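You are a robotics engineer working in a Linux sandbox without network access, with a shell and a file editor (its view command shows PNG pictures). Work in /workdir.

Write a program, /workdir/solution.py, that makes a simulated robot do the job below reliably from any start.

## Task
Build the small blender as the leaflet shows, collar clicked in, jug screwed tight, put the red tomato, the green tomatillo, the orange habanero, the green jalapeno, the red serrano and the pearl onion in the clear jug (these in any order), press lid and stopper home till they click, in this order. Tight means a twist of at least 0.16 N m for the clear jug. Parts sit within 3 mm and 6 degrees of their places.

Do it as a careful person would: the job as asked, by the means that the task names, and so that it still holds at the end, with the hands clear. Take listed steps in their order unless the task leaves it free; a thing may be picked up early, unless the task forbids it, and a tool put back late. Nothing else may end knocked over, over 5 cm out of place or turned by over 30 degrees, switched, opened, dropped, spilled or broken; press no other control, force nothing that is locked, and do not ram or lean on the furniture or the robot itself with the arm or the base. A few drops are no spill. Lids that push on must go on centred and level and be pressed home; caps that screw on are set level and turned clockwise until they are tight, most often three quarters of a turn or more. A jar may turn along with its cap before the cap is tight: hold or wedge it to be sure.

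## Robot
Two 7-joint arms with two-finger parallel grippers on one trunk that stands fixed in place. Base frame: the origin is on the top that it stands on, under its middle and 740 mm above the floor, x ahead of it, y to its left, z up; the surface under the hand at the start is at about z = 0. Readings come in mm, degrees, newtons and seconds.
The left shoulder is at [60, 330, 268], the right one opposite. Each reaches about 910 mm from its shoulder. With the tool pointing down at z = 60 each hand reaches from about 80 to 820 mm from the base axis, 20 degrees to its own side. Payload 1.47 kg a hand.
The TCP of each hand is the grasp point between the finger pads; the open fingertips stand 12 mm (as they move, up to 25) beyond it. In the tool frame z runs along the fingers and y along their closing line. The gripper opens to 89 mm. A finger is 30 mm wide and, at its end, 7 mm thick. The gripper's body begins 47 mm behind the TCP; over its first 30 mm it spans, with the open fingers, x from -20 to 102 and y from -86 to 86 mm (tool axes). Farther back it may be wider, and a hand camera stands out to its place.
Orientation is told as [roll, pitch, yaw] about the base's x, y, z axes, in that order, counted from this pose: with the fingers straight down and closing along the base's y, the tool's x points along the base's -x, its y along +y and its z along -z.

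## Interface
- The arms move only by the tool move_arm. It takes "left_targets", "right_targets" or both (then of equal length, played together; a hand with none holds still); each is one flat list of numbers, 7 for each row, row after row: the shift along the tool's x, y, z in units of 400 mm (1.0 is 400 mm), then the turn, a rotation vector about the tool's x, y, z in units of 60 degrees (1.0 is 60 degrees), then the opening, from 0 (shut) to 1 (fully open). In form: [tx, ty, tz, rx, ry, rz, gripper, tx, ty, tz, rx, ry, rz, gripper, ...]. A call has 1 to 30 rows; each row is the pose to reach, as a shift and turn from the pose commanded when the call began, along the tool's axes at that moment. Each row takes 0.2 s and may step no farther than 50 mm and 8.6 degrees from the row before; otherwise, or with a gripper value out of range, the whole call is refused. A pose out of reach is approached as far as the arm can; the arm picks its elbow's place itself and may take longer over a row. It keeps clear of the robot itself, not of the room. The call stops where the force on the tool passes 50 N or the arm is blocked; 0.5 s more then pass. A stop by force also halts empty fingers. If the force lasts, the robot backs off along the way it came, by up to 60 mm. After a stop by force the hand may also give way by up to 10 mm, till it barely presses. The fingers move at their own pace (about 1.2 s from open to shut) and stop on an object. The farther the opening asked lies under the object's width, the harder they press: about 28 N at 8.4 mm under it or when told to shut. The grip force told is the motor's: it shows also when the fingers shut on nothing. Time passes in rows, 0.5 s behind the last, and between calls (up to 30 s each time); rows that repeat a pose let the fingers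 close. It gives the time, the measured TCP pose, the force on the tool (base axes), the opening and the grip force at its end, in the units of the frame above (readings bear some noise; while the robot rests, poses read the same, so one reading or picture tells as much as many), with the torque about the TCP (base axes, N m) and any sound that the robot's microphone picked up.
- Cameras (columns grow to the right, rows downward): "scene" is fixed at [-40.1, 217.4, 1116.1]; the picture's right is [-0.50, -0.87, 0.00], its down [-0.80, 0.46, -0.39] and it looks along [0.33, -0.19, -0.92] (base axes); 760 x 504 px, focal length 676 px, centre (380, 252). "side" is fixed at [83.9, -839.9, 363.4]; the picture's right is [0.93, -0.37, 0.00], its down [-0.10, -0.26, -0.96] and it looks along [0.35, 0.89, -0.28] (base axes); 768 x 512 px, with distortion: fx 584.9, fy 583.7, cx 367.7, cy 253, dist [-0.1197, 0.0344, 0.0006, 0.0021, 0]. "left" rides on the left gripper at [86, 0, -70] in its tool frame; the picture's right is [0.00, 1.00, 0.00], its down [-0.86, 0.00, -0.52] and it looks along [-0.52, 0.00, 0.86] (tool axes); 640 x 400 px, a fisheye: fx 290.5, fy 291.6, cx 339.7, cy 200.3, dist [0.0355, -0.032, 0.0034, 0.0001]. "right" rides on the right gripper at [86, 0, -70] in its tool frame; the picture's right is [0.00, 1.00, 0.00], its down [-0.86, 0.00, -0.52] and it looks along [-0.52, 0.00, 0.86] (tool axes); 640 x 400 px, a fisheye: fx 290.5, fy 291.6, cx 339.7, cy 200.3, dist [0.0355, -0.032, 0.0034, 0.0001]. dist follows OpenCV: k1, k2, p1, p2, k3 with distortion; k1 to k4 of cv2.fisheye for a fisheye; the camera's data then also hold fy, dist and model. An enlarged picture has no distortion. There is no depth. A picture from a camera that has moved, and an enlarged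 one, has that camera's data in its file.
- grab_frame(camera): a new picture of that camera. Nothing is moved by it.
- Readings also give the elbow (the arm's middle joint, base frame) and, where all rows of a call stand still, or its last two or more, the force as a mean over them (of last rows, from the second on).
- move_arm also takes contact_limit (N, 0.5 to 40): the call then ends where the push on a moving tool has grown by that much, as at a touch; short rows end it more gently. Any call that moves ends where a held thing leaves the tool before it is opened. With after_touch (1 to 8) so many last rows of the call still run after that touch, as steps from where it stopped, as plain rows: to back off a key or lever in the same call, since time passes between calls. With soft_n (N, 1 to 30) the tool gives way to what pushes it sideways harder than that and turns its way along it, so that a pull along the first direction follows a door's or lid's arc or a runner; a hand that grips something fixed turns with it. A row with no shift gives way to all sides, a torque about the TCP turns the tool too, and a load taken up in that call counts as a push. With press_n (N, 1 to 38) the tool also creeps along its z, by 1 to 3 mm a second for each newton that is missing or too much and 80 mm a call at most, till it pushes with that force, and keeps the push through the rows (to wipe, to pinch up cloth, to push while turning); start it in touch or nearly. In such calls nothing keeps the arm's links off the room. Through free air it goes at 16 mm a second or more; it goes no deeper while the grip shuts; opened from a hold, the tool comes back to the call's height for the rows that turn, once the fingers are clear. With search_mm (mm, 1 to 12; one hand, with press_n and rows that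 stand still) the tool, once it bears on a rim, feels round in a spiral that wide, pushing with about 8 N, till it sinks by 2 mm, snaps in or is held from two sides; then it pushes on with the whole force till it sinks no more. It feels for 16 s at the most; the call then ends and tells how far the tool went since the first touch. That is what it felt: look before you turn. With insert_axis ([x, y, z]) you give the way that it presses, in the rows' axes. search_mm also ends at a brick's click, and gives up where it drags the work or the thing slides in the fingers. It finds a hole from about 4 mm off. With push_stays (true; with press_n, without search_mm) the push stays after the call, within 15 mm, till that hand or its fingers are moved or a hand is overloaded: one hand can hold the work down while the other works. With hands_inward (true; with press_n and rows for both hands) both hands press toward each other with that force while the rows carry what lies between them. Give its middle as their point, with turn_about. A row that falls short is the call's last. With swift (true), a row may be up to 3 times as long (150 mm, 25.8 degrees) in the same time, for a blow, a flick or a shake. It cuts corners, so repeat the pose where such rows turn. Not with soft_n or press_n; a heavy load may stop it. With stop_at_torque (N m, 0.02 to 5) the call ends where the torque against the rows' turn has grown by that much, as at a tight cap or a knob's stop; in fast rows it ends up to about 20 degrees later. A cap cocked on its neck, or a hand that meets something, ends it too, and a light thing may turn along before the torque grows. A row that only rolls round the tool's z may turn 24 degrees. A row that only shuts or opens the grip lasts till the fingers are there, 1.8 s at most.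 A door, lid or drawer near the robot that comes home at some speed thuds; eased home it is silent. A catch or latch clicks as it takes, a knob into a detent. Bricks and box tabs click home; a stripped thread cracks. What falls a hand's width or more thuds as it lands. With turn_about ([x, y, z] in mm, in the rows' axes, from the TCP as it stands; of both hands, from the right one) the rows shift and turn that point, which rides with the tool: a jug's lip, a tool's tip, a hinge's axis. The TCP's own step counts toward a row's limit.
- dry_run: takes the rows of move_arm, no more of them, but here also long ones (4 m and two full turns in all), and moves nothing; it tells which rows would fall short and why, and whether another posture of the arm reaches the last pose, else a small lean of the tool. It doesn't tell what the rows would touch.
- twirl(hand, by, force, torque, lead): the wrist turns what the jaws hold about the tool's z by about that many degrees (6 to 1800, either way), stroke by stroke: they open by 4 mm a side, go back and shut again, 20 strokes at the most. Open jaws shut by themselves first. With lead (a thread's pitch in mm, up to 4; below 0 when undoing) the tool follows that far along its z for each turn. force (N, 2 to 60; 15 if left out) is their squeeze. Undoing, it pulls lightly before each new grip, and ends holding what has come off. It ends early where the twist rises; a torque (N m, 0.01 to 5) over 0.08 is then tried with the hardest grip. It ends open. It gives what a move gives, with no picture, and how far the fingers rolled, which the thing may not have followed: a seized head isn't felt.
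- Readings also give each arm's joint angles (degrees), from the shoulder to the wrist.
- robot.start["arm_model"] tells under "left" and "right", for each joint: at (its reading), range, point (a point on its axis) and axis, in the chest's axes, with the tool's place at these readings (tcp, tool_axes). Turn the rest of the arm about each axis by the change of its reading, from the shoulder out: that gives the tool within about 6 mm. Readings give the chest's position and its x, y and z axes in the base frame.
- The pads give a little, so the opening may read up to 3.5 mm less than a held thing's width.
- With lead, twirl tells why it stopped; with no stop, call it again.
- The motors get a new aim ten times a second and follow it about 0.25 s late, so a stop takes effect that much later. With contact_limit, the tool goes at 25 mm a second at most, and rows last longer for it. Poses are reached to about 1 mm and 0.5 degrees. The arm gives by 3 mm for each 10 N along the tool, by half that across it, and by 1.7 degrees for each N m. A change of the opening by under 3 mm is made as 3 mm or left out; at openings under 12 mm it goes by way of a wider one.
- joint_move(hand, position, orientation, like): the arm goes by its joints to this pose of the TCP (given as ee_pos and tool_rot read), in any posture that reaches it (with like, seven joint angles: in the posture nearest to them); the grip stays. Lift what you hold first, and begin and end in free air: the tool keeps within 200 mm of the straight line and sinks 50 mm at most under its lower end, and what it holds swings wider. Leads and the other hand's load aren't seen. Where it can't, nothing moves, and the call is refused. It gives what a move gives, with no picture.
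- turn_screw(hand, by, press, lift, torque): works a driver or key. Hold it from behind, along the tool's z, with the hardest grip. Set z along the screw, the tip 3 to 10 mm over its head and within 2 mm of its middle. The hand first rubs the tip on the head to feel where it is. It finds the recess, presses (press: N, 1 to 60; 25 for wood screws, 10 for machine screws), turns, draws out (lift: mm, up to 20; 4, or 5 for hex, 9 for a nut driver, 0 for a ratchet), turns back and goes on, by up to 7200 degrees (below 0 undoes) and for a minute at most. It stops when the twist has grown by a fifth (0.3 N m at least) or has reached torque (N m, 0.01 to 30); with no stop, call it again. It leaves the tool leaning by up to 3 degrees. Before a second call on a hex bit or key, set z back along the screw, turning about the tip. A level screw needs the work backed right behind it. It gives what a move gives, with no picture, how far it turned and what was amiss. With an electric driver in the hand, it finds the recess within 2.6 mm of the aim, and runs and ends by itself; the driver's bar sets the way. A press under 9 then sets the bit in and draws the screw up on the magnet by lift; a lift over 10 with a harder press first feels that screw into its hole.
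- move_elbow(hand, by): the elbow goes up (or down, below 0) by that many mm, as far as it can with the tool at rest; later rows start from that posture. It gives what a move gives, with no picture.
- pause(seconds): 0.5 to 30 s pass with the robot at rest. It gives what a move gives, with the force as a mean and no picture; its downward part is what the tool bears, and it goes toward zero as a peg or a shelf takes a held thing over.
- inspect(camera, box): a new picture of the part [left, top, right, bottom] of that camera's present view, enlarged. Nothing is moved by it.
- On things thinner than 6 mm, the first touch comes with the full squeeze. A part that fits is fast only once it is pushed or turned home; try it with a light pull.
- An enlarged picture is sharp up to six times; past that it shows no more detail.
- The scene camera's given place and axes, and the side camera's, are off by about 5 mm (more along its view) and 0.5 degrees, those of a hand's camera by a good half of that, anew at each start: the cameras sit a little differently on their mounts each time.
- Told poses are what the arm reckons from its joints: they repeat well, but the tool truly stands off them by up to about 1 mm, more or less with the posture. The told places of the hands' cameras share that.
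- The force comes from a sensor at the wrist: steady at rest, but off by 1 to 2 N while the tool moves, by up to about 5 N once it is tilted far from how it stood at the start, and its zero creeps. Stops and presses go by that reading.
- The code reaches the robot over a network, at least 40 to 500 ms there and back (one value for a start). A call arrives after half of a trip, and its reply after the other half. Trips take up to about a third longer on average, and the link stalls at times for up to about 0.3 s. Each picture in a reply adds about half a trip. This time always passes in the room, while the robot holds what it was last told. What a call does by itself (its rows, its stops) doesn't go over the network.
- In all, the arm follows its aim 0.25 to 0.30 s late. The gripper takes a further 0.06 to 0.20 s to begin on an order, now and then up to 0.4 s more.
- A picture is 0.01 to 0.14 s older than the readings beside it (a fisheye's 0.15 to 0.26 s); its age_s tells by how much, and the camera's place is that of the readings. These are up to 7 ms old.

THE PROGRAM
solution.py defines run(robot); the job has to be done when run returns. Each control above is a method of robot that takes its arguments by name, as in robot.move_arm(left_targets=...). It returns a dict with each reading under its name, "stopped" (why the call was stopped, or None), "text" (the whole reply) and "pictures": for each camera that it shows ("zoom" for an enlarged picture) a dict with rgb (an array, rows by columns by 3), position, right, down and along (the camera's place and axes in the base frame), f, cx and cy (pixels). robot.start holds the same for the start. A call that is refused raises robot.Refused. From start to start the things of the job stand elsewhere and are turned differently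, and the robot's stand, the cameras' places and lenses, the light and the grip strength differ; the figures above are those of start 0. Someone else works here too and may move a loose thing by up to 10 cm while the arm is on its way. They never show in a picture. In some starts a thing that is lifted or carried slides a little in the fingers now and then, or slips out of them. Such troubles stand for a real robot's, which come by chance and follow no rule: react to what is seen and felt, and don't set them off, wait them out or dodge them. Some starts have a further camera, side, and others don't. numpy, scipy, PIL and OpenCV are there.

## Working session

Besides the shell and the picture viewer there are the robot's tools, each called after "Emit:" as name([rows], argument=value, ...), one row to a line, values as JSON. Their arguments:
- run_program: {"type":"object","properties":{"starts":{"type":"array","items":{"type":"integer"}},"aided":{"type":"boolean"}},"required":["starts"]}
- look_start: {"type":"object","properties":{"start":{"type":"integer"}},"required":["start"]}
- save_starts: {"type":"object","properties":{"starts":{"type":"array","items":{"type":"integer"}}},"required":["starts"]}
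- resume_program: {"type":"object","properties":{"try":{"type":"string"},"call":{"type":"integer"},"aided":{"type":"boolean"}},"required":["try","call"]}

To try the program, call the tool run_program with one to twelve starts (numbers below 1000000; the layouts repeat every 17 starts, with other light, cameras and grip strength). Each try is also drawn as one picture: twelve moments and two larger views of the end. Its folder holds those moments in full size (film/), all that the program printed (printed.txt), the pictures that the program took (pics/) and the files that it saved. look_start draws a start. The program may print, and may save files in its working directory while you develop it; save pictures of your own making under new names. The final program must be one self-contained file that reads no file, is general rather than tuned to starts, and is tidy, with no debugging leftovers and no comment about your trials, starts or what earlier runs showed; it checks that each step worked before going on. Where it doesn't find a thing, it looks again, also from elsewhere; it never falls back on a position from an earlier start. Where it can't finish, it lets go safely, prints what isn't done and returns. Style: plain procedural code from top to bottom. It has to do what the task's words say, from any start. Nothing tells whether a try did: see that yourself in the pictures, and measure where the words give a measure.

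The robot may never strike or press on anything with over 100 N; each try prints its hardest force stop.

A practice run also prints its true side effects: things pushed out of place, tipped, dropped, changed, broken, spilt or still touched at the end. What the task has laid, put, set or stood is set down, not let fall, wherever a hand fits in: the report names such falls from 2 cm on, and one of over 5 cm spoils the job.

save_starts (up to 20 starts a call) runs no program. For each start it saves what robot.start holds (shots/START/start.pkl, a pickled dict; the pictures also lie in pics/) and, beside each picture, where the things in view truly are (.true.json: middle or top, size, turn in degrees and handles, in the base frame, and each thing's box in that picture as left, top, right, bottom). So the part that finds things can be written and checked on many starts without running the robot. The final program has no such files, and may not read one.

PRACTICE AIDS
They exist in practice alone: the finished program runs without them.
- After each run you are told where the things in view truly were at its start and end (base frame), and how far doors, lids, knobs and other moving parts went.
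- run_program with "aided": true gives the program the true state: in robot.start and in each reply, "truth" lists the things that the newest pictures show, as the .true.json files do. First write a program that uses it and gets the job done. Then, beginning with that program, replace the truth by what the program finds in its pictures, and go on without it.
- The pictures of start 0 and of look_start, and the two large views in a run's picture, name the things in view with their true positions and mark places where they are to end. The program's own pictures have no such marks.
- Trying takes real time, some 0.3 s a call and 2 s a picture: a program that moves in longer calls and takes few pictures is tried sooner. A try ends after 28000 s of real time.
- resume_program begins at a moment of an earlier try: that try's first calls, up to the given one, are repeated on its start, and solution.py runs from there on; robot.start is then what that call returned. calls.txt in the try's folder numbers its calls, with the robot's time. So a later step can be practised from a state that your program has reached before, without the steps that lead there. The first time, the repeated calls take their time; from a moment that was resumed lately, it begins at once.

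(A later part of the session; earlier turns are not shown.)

View /workdir/runs/058_start249/film.png

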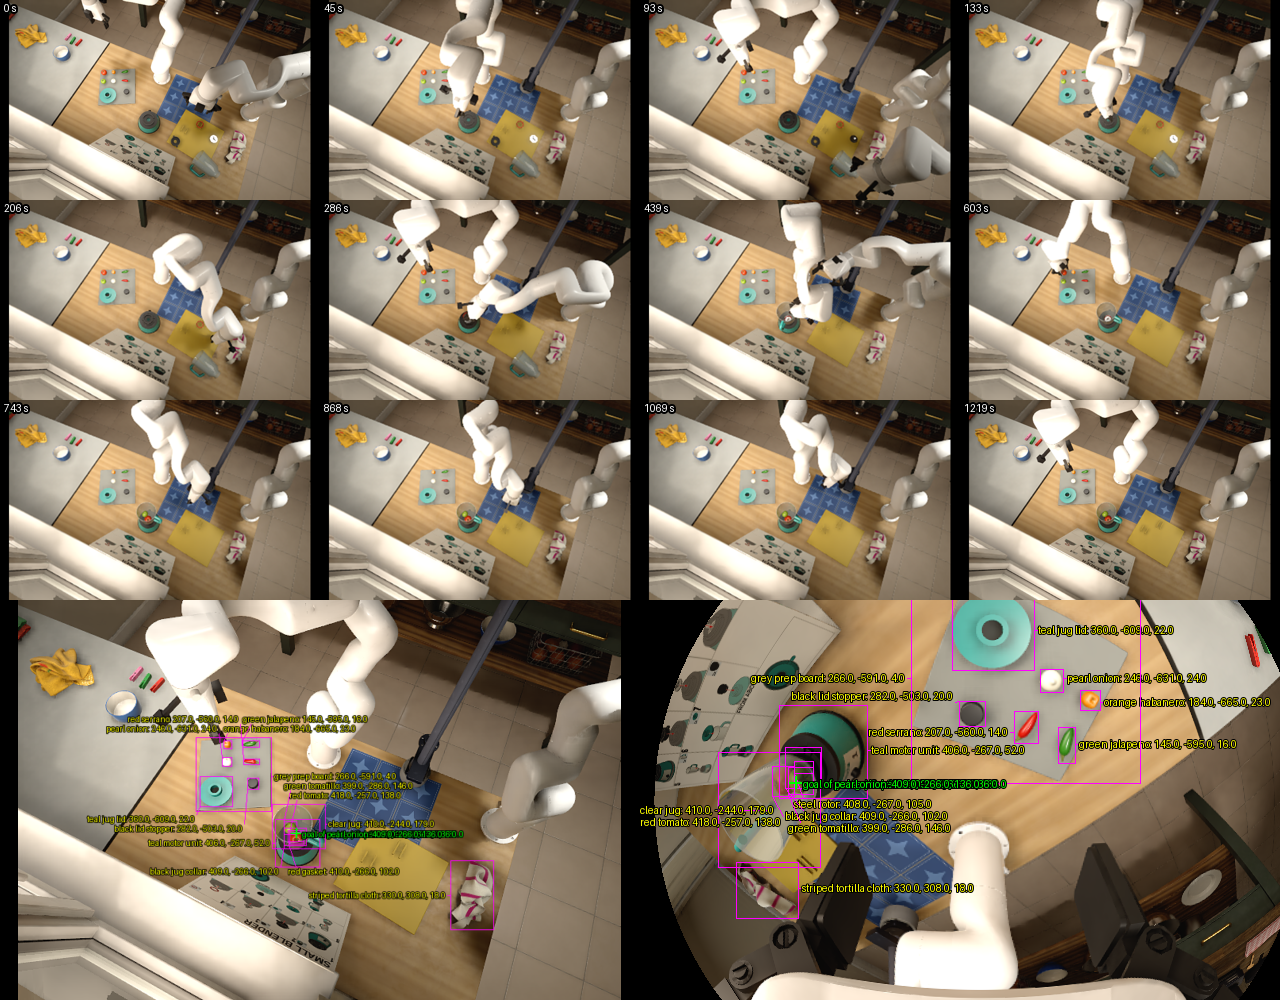

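```bash
cd /workdir && wc -l src/*.py; cat src/d_spot.py
```

```text
  452 src/a_base.py
   47 src/b_view.py
  230 src/c_edges.py
  134 src/d_spot.py
  360 src/e_sight.py
  284 src/f_pick.py
  275 src/g_place.py
   92 src/h_run.py
 1874 total


# ---------------------------------------------------------------- spotting things by colour and outline

def oval(length, width=None, count=20):
    """An outline, counter-clockwise; with a negative length it runs the other way, as round a hole."""
    angles = np.linspace(0, 2 * np.pi, count, endpoint=False)
    return np.stack([length * np.cos(angles), abs(width or length) * np.sin(angles)], 1)


def polygon(corners, count):
    corners = np.array([*corners, corners[0]], float)
    marks = np.hstack([0, np.cumsum(np.linalg.norm(np.diff(corners, axis=0), axis=1))])
    return np.transpose([np.interp(np.linspace(0, marks[-1], count, endpoint=False), marks, c) for c in corners.T])


# Middle and half width of the hue, and the saturation that makes it plain.
HUES = {"red": (7, 17, 0.35), "orange": (36, 15, 0.22), "lime": (75, 21, 0.3), "green": (106, 22, 0.25),
        "teal": (168, 34, 0.15)}

# Colour, heights of the outline, its slack, how deep the colour reaches in from it,
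# the turns to try, and the outlines seen from above.
LOOKS = {
    "leaflet": ("grey", (0,), 12, 24, (-6, -3, 0, 3, 6),
                [polygon([(40, 215), (0, 215), (0, -215), (40, -215)], 60)[:32]]),
    "motor": ("grey", (90,), 7, 14, [0], [oval(56, count=30), oval(-12, count=8)]),
    "collar": ("dark", (10, 26), 4.5, 11, [0], [oval(29, count=24), oval(-10, count=8)]),
    "rotor": ("grey", (21,), 5, 20, [0], [oval(23)]),
    "gasket": ("red", (17,), 2.7, 2.7, [0], [oval(24), oval(-18.7)]),
    "jug": ("grey", (52,), 8, 22, range(0, 360, 10),
            [polygon([(-75, -25), (-62, -25), (-42, -44), (75, -54), (75, 54), (-42, 44), (-62, 25), (-75, 25)], 44)]),
    "lid": ("teal", (20,), 7, 14, [0], [oval(57, count=30), oval(-14, count=6)]),
    "stopper": ("dark", (14, 30), 4.5, 15, [0], [oval(19)]),
    "tomato": ("red", (26,), 6, 10, [0], [oval(21)]),
    "tomatillo": ("lime", (24,), 6, 10, [0], [oval(18.5)]),
    "onion": ("white", (24,), 5, 10, [0], [oval(17)]),
    "habanero": ("orange", (23,), 5, 8, [0], [oval(14.5)]),
    "jalapeno": ("green", (18,), 4.5, 8, range(0, 180, 10), [oval(23, 10)]),
    "serrano": ("red", (16,), 4.5, 7, range(0, 180, 10), [oval(23, 8)]),
}

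# The underside of a fallen rotor mirrors the table, so it is spotted by its black shaft.
SHAFT_LOOK = ("dark", (27,), 3, 6, [0], [oval(7.5, count=12)])


def ramp(value, start, end):
    return np.clip((value - start) / (end - start), 0, 1)


def shades(rgb, colour):
    """For each pixel, a level that is higher on a thing of this colour than beside it, and how well the colour fits."""
    high, low = rgb.max(-1), rgb.min(-1)
    saturation = (high - low) / (high + 12)
    if colour in HUES:
        hue, spread, plain = HUES[colour]
        beyond = abs(wrap(cv2.cvtColor(rgb, cv2.COLOR_RGB2HSV)[..., 0] - hue)) - spread
        return ramp(beyond, 16, 0) * saturation / plain, ramp(beyond, 3, -3)
    level = {"dark": -np.log(high + 8) / 0.3, "white": np.log(low + 8) / 0.25, "grey": -saturation / 0.2}[colour]
    return level, ramp(saturation, 0.55, 0.38)


def unblocked(view):
    """A mask of the picture without its border and without the hand that took it."""
    if "unblocked" not in view:
        mask = np.zeros(view["rgb"].shape[:2], np.float32)
        mask[2:-2, 2:-2] = 1
        balls = np.vstack([hand_balls(view["width"])[:-4], [(18, y, -62, 14) for y in range(-50, 51, 10)]])
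        centres = carry(view["tool"], balls[:, :3])
        edges = project(view, centres[:, None] + (balls[:, 3:, None] + 4) * oval(1) @ eye(view)[:3, :2].T)
        for edge in np.clip(edges, -9000, 9000).astype(np.int32):
            cv2.fillPoly(mask, [edge], 0)
        view["unblocked"] = mask
    return view["unblocked"]


def flattened(view, colour, ground, heights, cell):
    """A view laid onto level planes: their shades, which cells it shows, and how steeply it looks at them."""
    rays = np.dstack([ground, np.full(ground.shape[:2], heights[-1])]) - eye(view)[:3, 3]
    distance = np.linalg.norm(rays, axis=-1)
    rgb = cv2.GaussianBlur(view["rgb"].astype(np.float32), (0, 0), max(0.5, 0.3 * cell * view["f"] / distance.min()))
    layers = []
    for height in heights:
        pixels = project(view, np.dstack([ground, np.full(distance.shape, height)]))
        layers.append(shades(sample(rgb, pixels), colour))
    shown = sample(unblocked(view), pixels) * (rays @ eye(view)[:3, 2] > 0.55 * distance)
    return np.array(layers), shown, abs(rays[..., 2]) / distance


def match_look(look, views, middle, reach):
    """The places within reach of a point that have this look: scores from 0 to 1 and level poses."""
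    colour, heights, slack, depth, turns, outlines = look
    points = np.vstack(outlines)
    outward = np.vstack([unit(np.gradient(line, axis=0)[:, ::-1] * [1, -1]) for line in outlines])
    probes = points[:, None] + outward[:, None] * np.array([-slack, -depth, slack, 2.3 * slack])[:, None]
    cell = slack / 1.5
    rim = int(np.linalg.norm(probes, axis=-1).max() / cell) + 2
    nx, ny = (np.ones(2) * reach / cell).astype(int)
    ground = middle[:2] + cell * np.moveaxis(np.mgrid[-nx - rim:nx + rim + 1, -ny - rim:ny + rim + 1], 0, -1)

    def window(layer, offset):
        x, y = rim + np.round(offset / cell).astype(int)
        return layer[..., x:x + 2 * nx + 1, y:y + 2 * ny + 1]

    total, weights = np.zeros((2, len(turns), 2 * nx + 1, 2 * ny + 1), np.float32)
    for view in views:
        layers, shown, steepness = flattened(view, colour, ground, heights, cell)
        for i, angle in enumerate(turns):
            votes, cover = 0, 0
            for probe in probes @ turn(Z, angle)[:2, :2].T:
                inner, core, outer, far = (window(layers[:, 0], offset) for offset in probe)
                step = np.clip(np.minimum(inner, core) - np.maximum(outer, far), 0, 1)
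                seen = window(shown, probe[0]) * window(shown, probe[2]) / len(probes)
                votes, cover = votes + seen * (step * window(layers[:, 1], probe[0])).max(0), cover + seen
            weight = (cover * window(steepness, np.zeros(2))) ** 6
            total[i] += weight * ndimage.maximum_filter(votes, 1 + 2 * int(7 / cell) * (len(views) > 1))
            weights[i] += weight
    scores = total / np.maximum(weights, 0.1)
    best = ndimage.gaussian_filter(scores.max(0), 0.7 if len(views) == 1 else 5 / cell)
    peaks = np.argwhere((best == ndimage.maximum_filter(best, int(30 / cell))) & (best > 0.2))
    yaws = np.array(turns)[scores.argmax(0)]
    return [(scores[:, x, y].max(), shift(ground[x + rim, y + rim], heights[0]) @ turn(Z, yaws[x, y]))
            for x, y in peaks]


def best_first(found):
    return sorted(found, key=lambda item: -item[0])


def spot(name, views, middle, reach):
    """Where a thing may lie within reach of a point: scores and level poses, best first."""
    found = match_look(LOOKS[name], views, middle, reach)
    if name == "rotor" and name in state["upset"]:
        found += [(0.7 * score, place) for score, place in match_look(SHAFT_LOOK, views, middle, reach)]
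    return best_first(found)[:20]
```

```bash
cd /workdir && cat src/e_sight.py
```

```text
# ---------------------------------------------------------------- measuring things where they lie

# Height and width of the diameter across which a fallen part is taken, and the tilt up to which it counts as standing.
WAISTS = {"collar": (11, 58, 14), "rotor": (12, 48, 36), "stopper": (15, 37, 10)}


def tipped(angle, count):
    """No tilt, and a tilt by that angle in each of count directions."""
    return [np.eye(4)] + [turn(carry(turn(Z, way), X), angle) for way in np.arange(count) * 360 / count]


def lowest(name, pose):
    """The height of a part's lowest point."""
    return min(carry(pose, level * Z)[2] - outer * np.hypot(*pose[:2, 2])
               for _, outer, *levels in MODELS[name]["solid"] for level in levels)


def fallen_poses(name, point, step, grounds):
    """Poses, about step degrees apart, of a part that may lie any way up at a point, on grounds of those heights."""
    poses = [tilt @ shift(0, 0, -12) for angle in np.arange(0, 181, step)
             for tilt in tipped(angle, int(360 / step * np.sin(np.radians(angle))) + 1)[1:]]
    return [shift(point[:2], ground - lowest(name, pose)) @ pose for pose in poses for ground in grounds]


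def resting_poses(name, place):
    """The poses in which a part may rest at a spotted place."""
    x, y = place[:2, 3]
    if name == "jug":
        middle = shift(x, y, 54) @ turn(Z, bearing(place[:3, 0]))
        return [middle @ turn(Z, yaw) @ turn(Y, lean) @ turn(Z, roll) @ shift(0, 0, -75)
                for yaw in range(-15, 16, 3) for lean in (85, 90) for roll in (-60, 60)]
    feet, tilts = {"motor": ((0, -6, 6), tipped(0, 0)), "rotor": ((7,), tipped(30, 12)),
                   "gasket": ((16, 8, 0), tipped(20, 8))}.get(name, ((8, 0), tipped(7, 6)))
    return [shift(x, y, foot + 12) @ tilt @ shift(0, 0, -12) for tilt in tilts for foot in feet]


def measure(name, poses, view, reach=15, rise=4):
    """A part's pose from its edges, starting from the first and the likeliest of the poses, and its support."""
    lean = {"motor": 0.3, "blender": 0.3, "collar": 4, "rotor": 4, "gasket": 3, "jug": 3}.get(name, 1.5)
    spread = [3, 3, rise, lean, lean, 6 if name == "jug" else 0.01]
    coarse = 1.6 if name == "jug" else 1
    starts = [search_edges(name, pose, [view], reach * coarse, max(1.5, reach / 30) * coarse) for pose in poses]
    starts = starts[:1] + best_first(starts[1:])[:7]
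    fits = [fit_edges(name, pose, [view], spread, 2.5 * coarse) for _, pose in starts]
    return max(fits, key=lambda fit: fit[1] - 0.008 * min(slant(fit[0]), 20 if name == "gasket" else 10))


def find_tabs(view, belief):
    """Turns the collar's pose to where its tabs show, by their edges and by having the colour of its rim.

    The belief tells how well earlier pictures bore out each degree of half a turn.
    """
    def colours(points):
        return sample(softened(view, 1.3), project(view, carry(pose, points)))

    pose = things["collar"] @ turn(Z, -bearing(things["collar"][:3, 0]))
    rim = np.median(colours(np.insert(oval(27), 2, 20, axis=1)[None]), axis=(0, 1))
    tabs = [(x, y, 7) for x in (-35, -32, 32, 35) for y in (-2, 2)]
    differences = colours([carry(turn(Z, yaw), tabs) for yaw in range(180)]) - rim
    alike = np.exp(-3 * np.linalg.norm(differences - 0.8 * differences.mean(-1, keepdims=True), axis=-1)).mean(1)
    edges = np.prod([find_slots(edge, pose, view) for edge in ("tab left", "tab right", "tab end")], axis=0)
    state["tabs"] = belief * (np.cbrt(edges) * alike + 0.02)
    things["collar"] = pose @ turn(Z, state["tabs"].argmax())


def note_pose(name, pose, view, belief):
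    """Notes where a part lies, turned to the collar's tabs or to the ribs on which the gasket may rest."""
    things[name] = pose
    if name == "collar":
        find_tabs(view, belief)
    if name == "gasket":
        scores = ndimage.gaussian_filter1d(find_slots("ribs", pose, view), 7, mode="wrap")
        things[name] = pose @ turn(Z, scores.argmax())


def middle_of(name):
    return carry(things[name], Z * {"motor": 92, "jug": 75}.get(name, 12))


def breadth(name):
    return 100 if name == "jug" else max(x + radius for x, radius, _, _ in BULK[name])


def borne_out(name, support):
    return support > {"motor": 0.6, "jug": 0.38}.get(name, 0.5)


def shows_handle(pose, view):
    """Whether the picture is teal where a jug in that pose has its handle."""
    points = np.vstack([np.linspace(start, end, 3) for start, end, *_ in MODELS["jug"]["tubes"]])
    level, fits = shades(sample(view["rgb"], project(view, carry(pose, points))[None]).astype(np.float32), "teal")
    return np.mean(fits * np.minimum(level, 1)) > 0.25


def shows_colour(name, pose, view):
    """Whether the picture is black round the waist of a part in that pose; the rotor mirrors any colour."""
    height, width, _ = WAISTS[name]
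    points = carry(pose, np.insert(oval(width / 2 - 2), 2, height, axis=1))
    colour = np.median(sample(view["rgb"], project(view, points)[None]), axis=(0, 1))
    dark = colour.max() < 0.7 * np.percentile(view["rgb"].max(-1), 75)
    return name == "rotor" or dark and np.ptp(colour) < 0.45 * (colour.max() + 12)


def promise(name, score, place):
    """A spotted place's score, less where the blender or the leaflet stands or where the thing was missed before."""
    misses = sum(thing == name and apart(point, place[:, 3]) < 25 for thing, point in state["missed"])
    on_blender = name != "motor" and "motor" in things and apart(place[:, 3], axis_point(0)) < 65
    x, y, _ = relative(things["leaflet"], place)[:3, 3] if name != "leaflet" and "leaflet" in things else -X
    return score - 0.1 * misses - (on_blender or (x > 10 and abs(y) < 250))


def sight(name, hand, point, reach):
    """Looks for a loose thing within reach of a point, from where the hand is; true if it was found."""
    view = close_view(hand, point, reach + breadth(name) + 15)
    found = [(promise(name, score, place) - apart(place[:, 3], point) / 1000, place)
             for score, place in spot(name, [view], point, reach)]
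    if name == "motor":
        found.append((1, search_edges(name, shift(point[:2], 0), [view], reach, 2.5)[1]))
    if name in state["upset"]:
        return sight_fallen(name, view, [place for score, place in best_first(found)[:8] if score > 0.2])
    for score, place in best_first(found)[:3]:
        if score < (0.5 if name in VEGETABLES and reach > 20 else 0.35):
            break
        if name in VEGETABLES:
            things[name] = placed(place, [*place[:2, 3], 8])
            return True
        pose, support = measure(name, resting_poses(name, place), view)
        if borne_out(name, support) and (name != "jug" or shows_handle(pose, view)):
            note_pose(name, pose, view, 1)
            return True
    return False


def sight_fallen(name, view, places):
    """Views the likeliest of the places from three sides for a part that may lie any way up; true if it is there."""
    fits = [measure(name, fallen_poses(name, place[:, 3], 22.5, [4]), view) for place in places]
    found = best_first((support + shows_colour(name, pose, view), pose) for pose, support in fits if support > 0.45)
    if not found:
        return False
    point, views = carry(found[0][1], 12 * Z), []
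    for aside in -80, 0, 80:
        hand = look_at(point, HANDS, 220, aside)
        if hand:
            views.append(close_view(hand, point, breadth(name) + 32))
    if len(views) < 2:
        return False
    starts = best_first(search_edges(name, pose, views, 20, 2) for pose in fallen_poses(name, point, 15, [0, 8]))
    fits = [fit_edges(name, start, views, [4, 4, 4, 10, 10, 0.01], 4) for _, start in starts[:16]]
    pose, support = max(fits, key=lambda fit: fit[1])
    weakest = min(fit_edges(name, pose, [view], [0.01] * 6)[1] for view in views)
    if support < 0.45 or weakest < 0.3 or not any(shows_colour(name, pose, view) for view in views):
        return False
    note_pose(name, pose, views[-1], 1)
    return True


def sight_closely(name, hand):
    """Measures a thing from just above it; false if it isn't where it was."""
    if name in VEGETABLES:
        return sight(name, hand, middle_of(name), 15)
    view = close_view(hand, middle_of(name), breadth(name) + 22)
    others = [] if name == "jug" else resting_poses(name, shift(middle_of(name)))
    pose, support = measure(name, [things[name], *others], view, 7)
    if not borne_out(name, support):
        return False
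    note_pose(name, pose, view, state["tabs"])
    return True


def look_at(point, hands, distance, aside=0, lean=15):
    """Takes one of the hands to where its camera looks steeply down on a point; gives that hand."""
    options = []
    for hand in hands:
        outward = point - shoulder(hand)
        options += [option(hand, [viewpoint(point, bearing(outward) + off, pitch, distance)], FULL_OPENING,
                           ((off - aside) / 40) ** 2 + ((pitch - lean) / 10) ** 2 + np.linalg.norm(outward) / 200)
                    for off in range(-90, 91, 15) for pitch in (-5, 5, 15, 25)]
    way = start_on(options)
    return way and way["hand"]


def leads(name):
    """The places where a thing may lie, the likeliest first."""
    found = [(promise(name, score, place), place) for score, place in state["spotted"][name]]
    return [place for score, place in best_first(found) if score > 0.25]


def assume(name):
    """Takes a thing that hasn't been seen from close by to lie at its likeliest place."""
    if name not in things and leads(name):
        things[name] = resting_poses(name, leads(name)[0])[0] if name in MODELS else leads(name)[0]


def survey(aside=0):
    """Looks over the whole table and notes, for each thing, the places where it may lie."""
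    views = []
    for hand, side in zip(HANDS, (1, -1)):
        for x, y in (390, 430), (210, 470), (270, 90):
            if look_at(np.array([x, side * y + aside, 0.0]), [hand], 540, aside):
                views.append(wide_view(hand))
    state["spotted"] = {name: spot(name, views, np.array([360, -60]), np.array([290, 760])) for name in LOOKS}
    assume("leaflet")


def may_have_fallen(name):
    """Notes that a part may lie any way up from now on."""
    if name in WAISTS:
        state["upset"].add(name)


def locate(name):
    """Finds a loose thing: where it was last seen, where else it may be, and then by searching the table afresh."""
    for aside in 0, 50, -50:
        if aside:
            may_have_fallen(name)
            survey(aside)
        points = [middle_of(name)] if name in things and not aside else []
        points += [lead[:3, 3] for lead in leads(name)[:5] if not points or apart(lead[:3, 3], points[0]) > 60]
        for point in points:
            hand = look_at(point, HANDS, 420, aside)
            if hand and sight(name, hand, point, 110):
                return
    raise Trouble(f"the {name} wasn't found")


def calibrate(hand):
    """Finds how a camera truly sits on its hand, by viewing the motor from three sides; true if it worked."""
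    centre = middle_of("motor")
    outward = bearing(centre - shoulder(hand))
    options = []
    for lean in 0, 10, 20, -10:
        tilt = shift(centre) @ turn(carry(turn(Z, outward), Y), -lean) @ shift(-centre)
        for spread in 100, 80, 60:
            for off in -30, 0, 30:
                path = [tilt @ viewpoint(centre, outward + off + side * spread, 0, 155) for side in (-1, 0, 1)]
                cost = (abs(lean) + 100 - spread) / 8
                options.append(option(hand, [above(hand, path[0]), *path], FULL_OPENING, cost))
    way = start_on(options)
    views, poses, mount = [], [], state["mount"][hand]
    for pose in way["path"][1:] if way else []:
        move(hand, pose)
        views.append(close_view(hand, centre, 80))
        pose, support = measure("motor", resting_poses("motor", shift(centre)), views[-1])
        if not borne_out("motor", support):
            return False
        poses.append(pose)
    if not way or solve_mount(views, poses) > 0.8:
        state["mount"][hand] = mount
        return False
    poses = [measure("motor", [shift(*centre[:2], 0)], view)[0] for view in views]
    slots = sum(find_slots("slots", pose, view) for pose, view in zip(poses, views))
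    things["motor"] = shift(*np.mean(poses, axis=0)[:2, 3], 0) @ turn(Z, slots.argmax())
    return True


def axis_point(height):
    return np.array([*things["motor"][:2, 3], height])


def move_blender(by):
    things.update({part: shift(by[:2], 0) @ things[part] for part in state["built"] if part in things})


def sight_blender(hand, reach):
    """Measures the blender within reach of where it stood and notes its place; gives the picture, if it shows."""
    MODELS["blender"] = blender_model()
    top, tall = MODELS["blender"]["rings"][0][1], "jug" in state["built"]
    view = close_view(hand, axis_point(top - 30 * tall), 70 + 25 * tall + reach)
    starts = [things["motor"], search_edges("blender", things["motor"], [view], reach, 2.5)[1]]
    pose, support = measure("blender", starts, view, 4.5, 0.7)
    if support < 0.45:
        return None
    by = carry(pose, Z * top) - axis_point(top)
    if reach < 20 or np.linalg.norm(by[:2]) > 4:
        move_blender(by)
    return dict(view, top=carry(pose, Z * top))


def find_blender(hands):
    """Looks for the blender with one of the hands, which are empty, and measures it from close by; gives that hand."""
    height = 200 if "jug" in state["built"] else 100
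    for aside in 0, 50, -50:
        hand = look_at(axis_point(height), hands, 360, aside)
        if hand and sight_blender(hand, 120):
            if "collar" not in state["built"]:
                found = calibrate(hand)
            else:
                found = look_at(axis_point(height), [hand], height + 70, aside) and sight_blender(hand, 8)
            if found:
                return hand
    raise Trouble("the blender wasn't found again")


def sight_load(hand):
    """Measures how a part lies in the fingers."""
    name, held = state["held"][hand]
    view = close_view(hand, carry(tool(hand) @ held, 12 * Z), breadth(name) + 20)
    starts = [view["tool"] @ held, *(search_edges(name, shift(0, 0, -sunk) @ view["tool"] @ held, [view], 15, 1.5)[1]
                                     for sunk in (0, 4, 8))]
    pose, support = measure(name, starts, view, 3, 2)
    if support > 0.35:
        state["held"][hand] = name, relative(view["tool"], pose)


def side_views(helper):
    """Two pictures of what hangs over the collar, from different sides, each set right by the collar's place in it."""
    views, headings = [], []
    for _ in range(4):
        options = [option(helper, [viewpoint(axis_point(150), heading, pitch, distance)], FULL_OPENING,
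                          distance / 100 + sum(20 * np.cos(np.radians(heading - seen)) ** 4 for seen in headings),
                          heading=heading)
                   for heading in range(0, 360, 15) for pitch in (-25, -35, 85) for distance in (260, 330)
                   if all(abs(wrap(heading - seen, 180)) > 35 for seen in headings)]
        way = start_on(options)
        blender = way and sight_blender(helper, 20)
        if blender:
            view = close_view(helper, axis_point(185), 105)
            views.append(dict(view, tool=shift(112 * Z - blender["top"]) @ view["tool"]))
            headings.append(way["heading"])
        elif way:
            state["tried"].append(way)
        park(helper)
        if len(views) == 2:
            break
    return [dict(view, tool=shift(axis_point(0)) @ view["tool"]) for view in views]


def locate_foot(pose, views):
    """The jug's pose with its foot where the sight lines to it cross, and how far they pass each other."""
    for reach, step in (9, 0.5), (3, 0.2):
        feet = np.array([search_edges("jug's foot", pose, [view], reach, step)[1][:3, 3] for view in views])
        lines = unit(feet - [eye(view)[:3, 3] for view in views])
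        across = np.eye(3) - lines[:, None] * lines[..., None]
        pose = placed(pose, np.linalg.solve(across.sum(0), np.einsum("nij,nj->i", across, feet)))
    return pose, np.linalg.norm(np.einsum("nij,nj->ni", across, feet - pose[:3, 3]), axis=1).sum()


def sight_hanging_jug(hand):
    """The other hand measures how the held jug hangs over the collar; true if it could."""
    guess = tool(hand) @ state["held"][hand][1]
    things["jug"], state["busy"] = guess, hand
    try:
        views = side_views(other(hand))
    finally:
        del things["jug"]
        state["busy"] = None
    if len(views) < 2:
        return False
    pose = guess
    for pivot in 149, 0, 0:
        starts = [pose @ shift(0, 0, pivot) @ tilt @ shift(0, 0, -pivot) for tilt in tipped(2.5, 6) + tipped(6, 12)]
        fits = [fit_edges("jug", start, views, [3, 3, 3, 3, 3, 6], 4) for start in starts]
        pose, support = max(fits, key=lambda fit: fit[1])
        pose, gap = locate_foot(pose, views)
    if support < 0.29 or gap > 1.5 or np.linalg.norm((pose - guess)[:3, 3]) > 30:
        return False
    state["held"][hand] = "jug", relative(tool(hand), pose)
    return True
```

```bash
cd /workdir && cat src/f_pick.py
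```

```text
# ---------------------------------------------------------------- picking up

# How high on a thing the fingertips go, its width there, and the opening to come with.
GRIPS = {
    "motor": (94.5, 76, FULL_OPENING),
    "collar": (13, 58, 72), "rotor": (26, 13, 30), "gasket": (-5, 5.7, 14), "jug": (0, 9.3, 36),
    "lid": (14, 45.3, 62), "stopper": (13, 37, 54), "tomato": (3, 39.5, 60), "tomatillo": (3, 34.6, 56),
    "onion": (3, 33, 54), "habanero": (2, 27.3, 50), "jalapeno": (1, 19.6, 44), "serrano": (1, 14.6, 40),
}


def grips(name):
    """The tool poses, in a thing's frame, by which it can be held, each with a cost.

    The jug is pinched by its rim, the gasket by its wall with the fingers' corners down between the ribs.
    """
    height, width, _ = GRIPS[name]
    if name == "jug":
        rim = shift(48, 0, 149) @ turn(Y, 6.5) @ shift(0, 0, -4)
        return [(turn(Z, around) @ rim @ turn(X, lean) @ downward(heading),
                 ((abs(lean) - 45) / 10) ** 2 + 3 * (lean * heading > 0))
                for around in range(40, 321, 10) for lean in (-55, -45, -35, 35, 45, 55) for heading in (90, -90)]
    if name == "gasket":
        on_ribs, corner = things[name][2, 3] > 11, shift(15, 0, -tip_reach(width))
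        return [(turn(Z, heading) @ shift(0, side * 21.3, height) @ downward(0, pitch) @ corner,
                 (45 - pitch) / 5 + 20 * (on_ribs and heading % 180 > 0))
                for heading in range(0, 360, 20) for side in (1, -1) for pitch in (35, 45)]
    headings = (0, 180) if name in ("jalapeno", "serrano") else range(0, 360, 15)
    climb, corner = (0.22, 0) if name in VEGETABLES else (0.07, 10)
    return [(shift(0, 0, height + climb * abs(pitch)) @ downward(heading, pitch)
             @ shift(np.clip(pitch / 2, -corner, corner), 0, -tip_reach(width)), abs(pitch) / 2.5)
            for heading in headings for pitch in (0, -10, 10, -20, 20, -30, 30)]


def way_in(name, grip):
    """The poses through which the tool comes to a grip: to look from, just short of it, and the grip."""
    pose = things[name] @ grip
    near = pose @ shift(0, 0, -45) if name == "jug" else shift(22 * things[name][:3, 2]) @ pose
    return [shift(0, 0, 80 if name == "jug" else 48) @ near, near, pose]


def ways_to_grip(name):
    """The ways to a thing, dearer where the hand would then have a hard time at the blender."""
    choices = [(grip, cost) for grip, cost in grips(name) if (things[name] @ grip)[2, 2] < -0.35]
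    options = []
    for hand in HANDS:
        for grip, cost in choices:
            path = way_in(name, grip)
            askew = 0 if name == "jug" else 60 * path[-1][2, 1] ** 2
            options.append(option(hand, [above(hand, path[0]), *path], GRIPS[name][2], cost + askew, grip=grip))
    options = rank(options, [name])
    options = [way for hand in HANDS for way in [way for way in options if way["hand"] == hand][:6]]
    for way in options:
        onward = rank(ways_to_seat(name, way["hand"], np.linalg.inv(way["grip"])), [name, *state["built"]])
        way["cost"] += onward[0]["total"] if onward else np.inf
    return options


def steady_grip(hand):
    """Waits until the fingers are at rest, and gives their force."""
    readings = []
    for _ in range(8):
        wait(hand, 2)
        readings.append((read(hand, "grip_width"), read(hand, "grasp_force")))
        if len(readings) > 2 and all(np.ptp(readings[-3:], axis=0) < (0.7, 1.5)):
            break
    return np.mean(readings[-3:], axis=0)[1]


def squeeze_gently(hand, width):
    """Closes on soft food of about that width until it is just held; a step under 3 mm needs a run-up."""
    opening = width + 1.5
    for _ in range(7):
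        if state["opening"][hand] - opening < 3.1:
            set_opening(hand, opening + 5)
        set_opening(hand, opening)
        pressure = steady_grip(hand)
        if pressure > 3.3:
            break
        opening -= 3.2 if pressure < 0.7 and opening > width else max(0.5, (5 - pressure) / 2.5)


def has_hold(hand, name):
    if name in VEGETABLES:
        return read(hand, "grasp_force") > 2
    return abs(read(hand, "grip_width") - GRIPS[name][1]) < (4.5 if name == "jug" else 3)


def hangs_loose(name, hand):
    """Whether the hand has the jug and its rim has slid out to the fingertips."""
    return name == "jug" and read(hand, "grip_width") < GRIPS[name][1] - 1.6


def keep_hold(hand):
    """Closes further on food that has settled in the fingers, and raises Slipped if the hand is empty."""
    load = state["held"][hand]
    if load[0] in VEGETABLES and read(hand, "grasp_force") < 1.5:
        state["held"][hand] = None
        set_opening(hand, state["opening"][hand] - 3.1)
        state["held"][hand] = load
    if read(hand, "grasp_force") < 1.5 or read(hand, "grip_width") < 2:
        raise Slipped


def take(name, hand, grip):
    """From above a thing, goes down, grips it and lifts it; true if the hand then has it."""
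    height, width, opening = GRIPS[name]
    set_opening(hand, opening)
    _, near, pose = way_in(name, grip)
    if not settle(hand, near, 0.5):
        return False
    if name in VEGETABLES:
        touch(hand, shift(0, 0, -height - 16) @ pose)
        ground = tool(hand)[2, 3] - pose[2, 3] + 8 + height + tip_reach(width) - tip_reach(opening)
        if ground > 13:
            return False
        move(hand, shift(0, 0, ground - 8) @ pose, hold=1)
        squeeze_gently(hand, width)
    else:
        if touch(hand, pose) and np.linalg.norm((tool(hand) - pose)[:3, 3]) > {"jug": 8, "gasket": 7.5}.get(name, 3):
            return False
        set_opening(hand, 0)
    if not has_hold(hand, name):
        return False
    origin = tool(hand)
    if not (nudge(hand, 15 * Z, pace=5) and has_hold(hand, name)):
        touch(hand, origin)
        return False
    if name not in ("gasket", "jug", *state["upset"]):
        state["cleared"].append(things[name])
    lift(name, hand, origin)
    return True


def lift(name, hand, origin):
    """Notes that the hand holds a thing, which it gripped in that pose, and lifts it clear."""
    state["origin"] = origin
    state["held"][hand] = name, relative(origin, things.pop(name))
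    nudge(hand, 110 * Z, pace=20)


def let_go(hand, opening):
    state["held"][hand] = None
    set_opening(hand, opening)


def back_off(name, hand):
    """Lets go of a thing, or of nothing after a miss, and takes the hand up."""
    let_go(hand, GRIPS[name][2])
    withdraw(hand)


def withdraw(hand):
    """Backs the empty hand out along its fingers and opens it in free air."""
    move(hand, tool(hand) @ shift(0, 0, -60), 15)
    rise(hand)
    set_opening(hand, FULL_OPENING)


def ways_to_fallen(name):
    """The ways to grip a fallen part across its level diameter, each with the pitch at which to set it down."""
    height, width, _ = WAISTS[name]
    pose, options = things[name], []
    for heading in bearing(pose[:3, 2]) + np.arange(0, 360, 15):
        ahead, aside, up = carry(turn(Z, -heading), pose[:3, 2])
        tilt = np.degrees(np.arctan2(ahead, up))
        for pitch in range(-35, 66, 10) if abs(aside) < 0.15 else ():
            ending = np.clip(pitch + tilt, -30, 68)
            cost = ((pitch + tilt - ending) / 15) ** 2 + (pitch / 30) ** 2
            tips = shift(carry(pose, height * Z)) @ downward(heading, pitch) @ shift(0, 0, 5)
            tips[2, 3] = max(tips[2, 3], lowest(name, pose) + 15 * abs(tips[2, 0]) + 1)
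            grip = tips @ shift(0, 0, -tip_reach(width))
            path = [shift(0, 0, 90) @ grip, shift(0, 0, 40) @ grip, grip]
            options += [option(hand, [above(hand, grip), *path], width + 30, cost, ending=ending) for hand in HANDS]
    return options


def set_down(name, hand, pitch):
    """Sets a held part down with the hand at that pitch, where something has been cleared away or else where it lay."""
    held, opening, options = state["held"][hand][1], read(hand, "grip_width") + 12, []
    for place, cost in [(place, 0) for place in state["cleared"]] + [(state["origin"] @ held, 20)]:
        for heading in range(0, 360, 15):
            part = downward(heading, pitch) @ held
            pose = shift((place - part @ shift(12 * Z))[:2, 3], 8 - lowest(name, part)) @ downward(heading, pitch)
            path = [above(hand, pose, 300), shift(0, 0, 90) @ pose, shift(0, 0, 25) @ pose, pose]
            options.append(option(hand, path, opening, cost))
    way = start_on(options)
    if not way:
        return put_back(hand)
    if move(hand, way["path"][1]) and move(hand, way["path"][2], 15):
        touch(hand, shift(0, 0, -11) @ way["path"][3])
    things[name] = tool(hand) @ held
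    let_go(hand, opening)
    nudge(hand, 70 * Z, pace=10)
    withdraw(hand)


def turn_up(name):
    """Turns a fallen part toward upright, by as much as the hand can lean: about a quarter turn."""
    way = start_on(ways_to_fallen(name), [name])
    if not way:
        raise Trouble(f"the {name} has fallen over where no hand can turn it")
    hand, (_, high, near, grip) = way["hand"], way["path"]
    state["tried"].append(way)
    set_opening(hand, way["opening"])
    if move(hand, high) and settle(hand, near, 0.5):
        touch(hand, grip)
    if tool(hand)[2, 3] < grip[2, 3] + 4 and set_opening(hand, 0) > WAISTS[name][1] - 4:
        lift(name, hand, tool(hand))
        set_down(name, hand, way["ending"])
    else:
        set_opening(hand, way["opening"])
        withdraw(hand)


def pick_up(name):
    """Finds a thing, stands it on its foot if it has fallen over, and lifts it; gives the hand that holds it."""
    for _ in range(8):
        locate(name)
        if name in state["upset"] and slant(things[name]) > WAISTS[name][2]:
            turn_up(name)
            continue
        way = start_on(ways_to_grip(name), [name])
        if not way:
            continue
        hand = way["hand"]
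        state["tried"].append(way)
        if move(hand, way["path"][1]) and sight_closely(name, hand):
            grip = min((grip for grip, _ in grips(name)),
                       key=lambda grip: np.linalg.norm((things[name] @ grip - way["path"][-1]) * [50, 50, 50, 1]))
            if take(name, hand, grip):
                return hand
        state["missed"].append((name, middle_of(name)))
        back_off(name, hand)
    raise Trouble(f"the {name} couldn't be picked up")


def put_back(hand):
    """Sets what a hand still holds down where it came from."""
    name, held = state["held"][hand]
    hover = shift(0, 0, 40) @ state["origin"]
    try:
        if start_on([option(hand, [above(hand, hover), hover], GRIPS[name][1])]):
            move(hand, hover)
        touch(hand, placed(tool(hand), [*tool(hand)[:2, 3], state["origin"][2, 3] - 5]))
    except Slipped:
        may_have_fallen(name)
    things[name] = state["origin"] @ held
    let_go(hand, max(GRIPS[name][2], read(hand, "grip_width") + 8))
    withdraw(hand)


def awkwardness(pose):
    """By how much a place is too near to one of the shoulders or too far from it."""
    distances = [apart(pose[:, 3], shoulder(hand)) for hand in HANDS]
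    return max(250 - min(distances), max(distances) - 650, 0)


def slide_back(hands):
    """If the motor unit has been put where the arms can't work on it, slides it by its socket to where it stood."""
    if awkwardness(things["motor"]) < awkwardness(state["stand"]) + 15:
        return
    by = shift((state["stand"] - things["motor"])[:2, 3], 0)
    if np.linalg.norm(by[:3, 3]) > 150 or "jug" in state["built"]:
        return
    options = []
    for grip, cost in grips("motor"):
        _, near, pose = way_in("motor", grip)
        cost += 20 * (pose[:3, 0] @ unit(by[:3, 3])) ** 2
        options += [option(hand, [above(hand, near), near, pose, by @ pose], FULL_OPENING, cost) for hand in hands]
    way = start_on(options, state["built"])
    if not way:
        return
    hand, (_, near, pose, _) = way["hand"], way["path"]
    if settle(hand, near, 0.5) and not touch(hand, pose):
        if abs(set_opening(hand, 0) - GRIPS["motor"][1]) < 5:
            move(hand, by @ shift(0, 0, 2) @ tool(hand), 5)
            nudge(hand, -2 * Z)
            move_blender(tool(hand)[:3, 3] - pose[:3, 3])
        set_opening(hand, FULL_OPENING)
    withdraw(hand)
    find_blender([hand])
```

```bash
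cd /workdir && python - <<'E'
from PIL import Image
d='runs/058_start249/pics/'
fs=['018_right','021_right','025_right','532_zoom','535_zoom','542_zoom','591_zoom','598_zoom']
W=Image.new('RGB',(1600,800))
for i,f in enumerate(fs):
    im=Image.open(d+f+'.png'); im.thumbnail((400,400)); W.paste(im,((i%4)*400,(i//4)*400))
W.save('/tmp/m249.png')
E
cat src/b_view.py; ls dev; cat runs/058_start249/pics/535_zoom.json; cat mk.sh
```

```text
# ---------------------------------------------------------------- pictures

def as_view(picture, hand):
    """A picture with its camera's pose in the frame of the tool that carries it."""
    camera = shift(picture["position"])
    camera[:3, :3] = np.transpose([picture["right"], picture["down"], picture["along"]])
    return dict(picture, hand=hand, tool=tool(hand), camera=relative(tool(hand), camera),
                width=float(read(hand, "grip_width")), load=state["held"][hand])


def eye(view):
    return view["tool"] @ state["mount"][view["hand"]] @ view["camera"]


def project(view, points):
    x, y, z = np.moveaxis(carry(np.linalg.inv(eye(view)), points), -1, 0)
    if view.get("model") == "fisheye":
        off = np.hypot(x, y) + 1e-9
        angle = np.minimum(np.arctan2(off, z), 1.4)
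        scale = angle * np.polyval([*view["dist"][::-1], 1], angle ** 2) / off
    else:
        scale = 1 / np.maximum(z, 1)
    return np.stack([view["cx"] + view["f"] * x * scale, view["cy"] + view.get("fy", view["f"]) * y * scale], -1)


def wide_view(hand):
    wait(hand, 2)
    return as_view(call("grab_frame", camera=hand)["pictures"][hand], hand)


def close_view(hand, point, radius):
    """An enlarged picture of what lies within a radius of a point."""
    wait(hand, 2)
    lens = dict(state["lens"][hand], tool=tool(hand))
    corners = project(lens, point + radius * np.array([(1, 0), (-1, 0), (0, 1), (0, -1)]) @ eye(lens)[:3, :2].T)
    size = np.array(lens["rgb"].shape[1::-1])
    first = np.clip(corners.min(0), 0, size - 40)
    box = np.hstack([first, np.clip(corners.max(0), first + 40, size)])
    return as_view(call("inspect", camera=hand, box=box.round().astype(int).tolist())["pictures"]["zoom"], hand)


def viewpoint(point, heading, pitch, distance):
    """The tool pose from which the hand's camera looks straight at a point."""
    pose = downward(heading, pitch)
    return placed(pose, point - carry(pose, np.array([86, 0, -70]) + distance * np.array([-0.517, 0, 0.856])))
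__pycache__
c1.py
callno.py
dbg.py
dims.py
dims2.py
ds.py
e1.py
e10.py
e11.py
e12.py
e13.py
e14.py
e15.py
e16.py
e17.py
e18.py
e19.py
e2.py
e20.py
e21.py
e22.py
e23.py
e24.py
e25.py
e26.py
e27.py
e28.py
e29.py
e3.py
e30.py
e31.py
e32.py
e4.py
e40.py
e41.py
e42.py
e43.py
e44.py
e45.py
e46.py
e47.py
e5.py
e6.py
e7.py
e8.py
e9.py
ed.py
f1.py
f2.py
gt.py
k1.py
k2.py
k3.py
k4.py
lib0.py
log.py
mont.py
r1.py
res.py
scan.sh
sh.sh
t1.py
t10.py
t11.py
t12.py
t13.py
t14.py
t15.py
t16.py
t17.py
t18.py
t19.py
t2.py
t20.py
t21.py
t22.py
t23.py
t24.py
t3.py
t30.py
t31.py
t32.py
t33.py
t34.py
t4.py
t40.py
t41.py
t42.py
t43.py
t44.py
t45.py
t46.py
t47.py
t48.py
t49.py
t5.py
t50.py
t51.py
t6.py
t60.py
t61.py
t62.py
t63.py
t64.py
t65.py
t66.py
t67.py
t68.py
t69.py
t7.py
t70.py
t71.py
t72.py
t73.py
t74.py
t75.py
t8.py
t9.py
x1.py
x2.py
{"position": [219.7, 48.3, 427.8], "right": [0.923, -0.385, -0.0044], "down": [-0.3685, -0.8865, 0.28], "along": [-0.1117, -0.2568, -0.96], "f": 911.3, "cx": 326.0, "cy": 326.4, "age_s": 0.236}#!/bin/bash
# mk.sh [dev script]: builds solution.py from src/, with the dev helpers if a script is named
cd /workdir
if [ -z "$1" ]; then cat src/*.py > solution.py; else cat src/*.py dev/dbg.py $(for f in "$@"; do echo dev/$f.py; done) > solution.py; fi
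python3 -m py_compile solution.py
```

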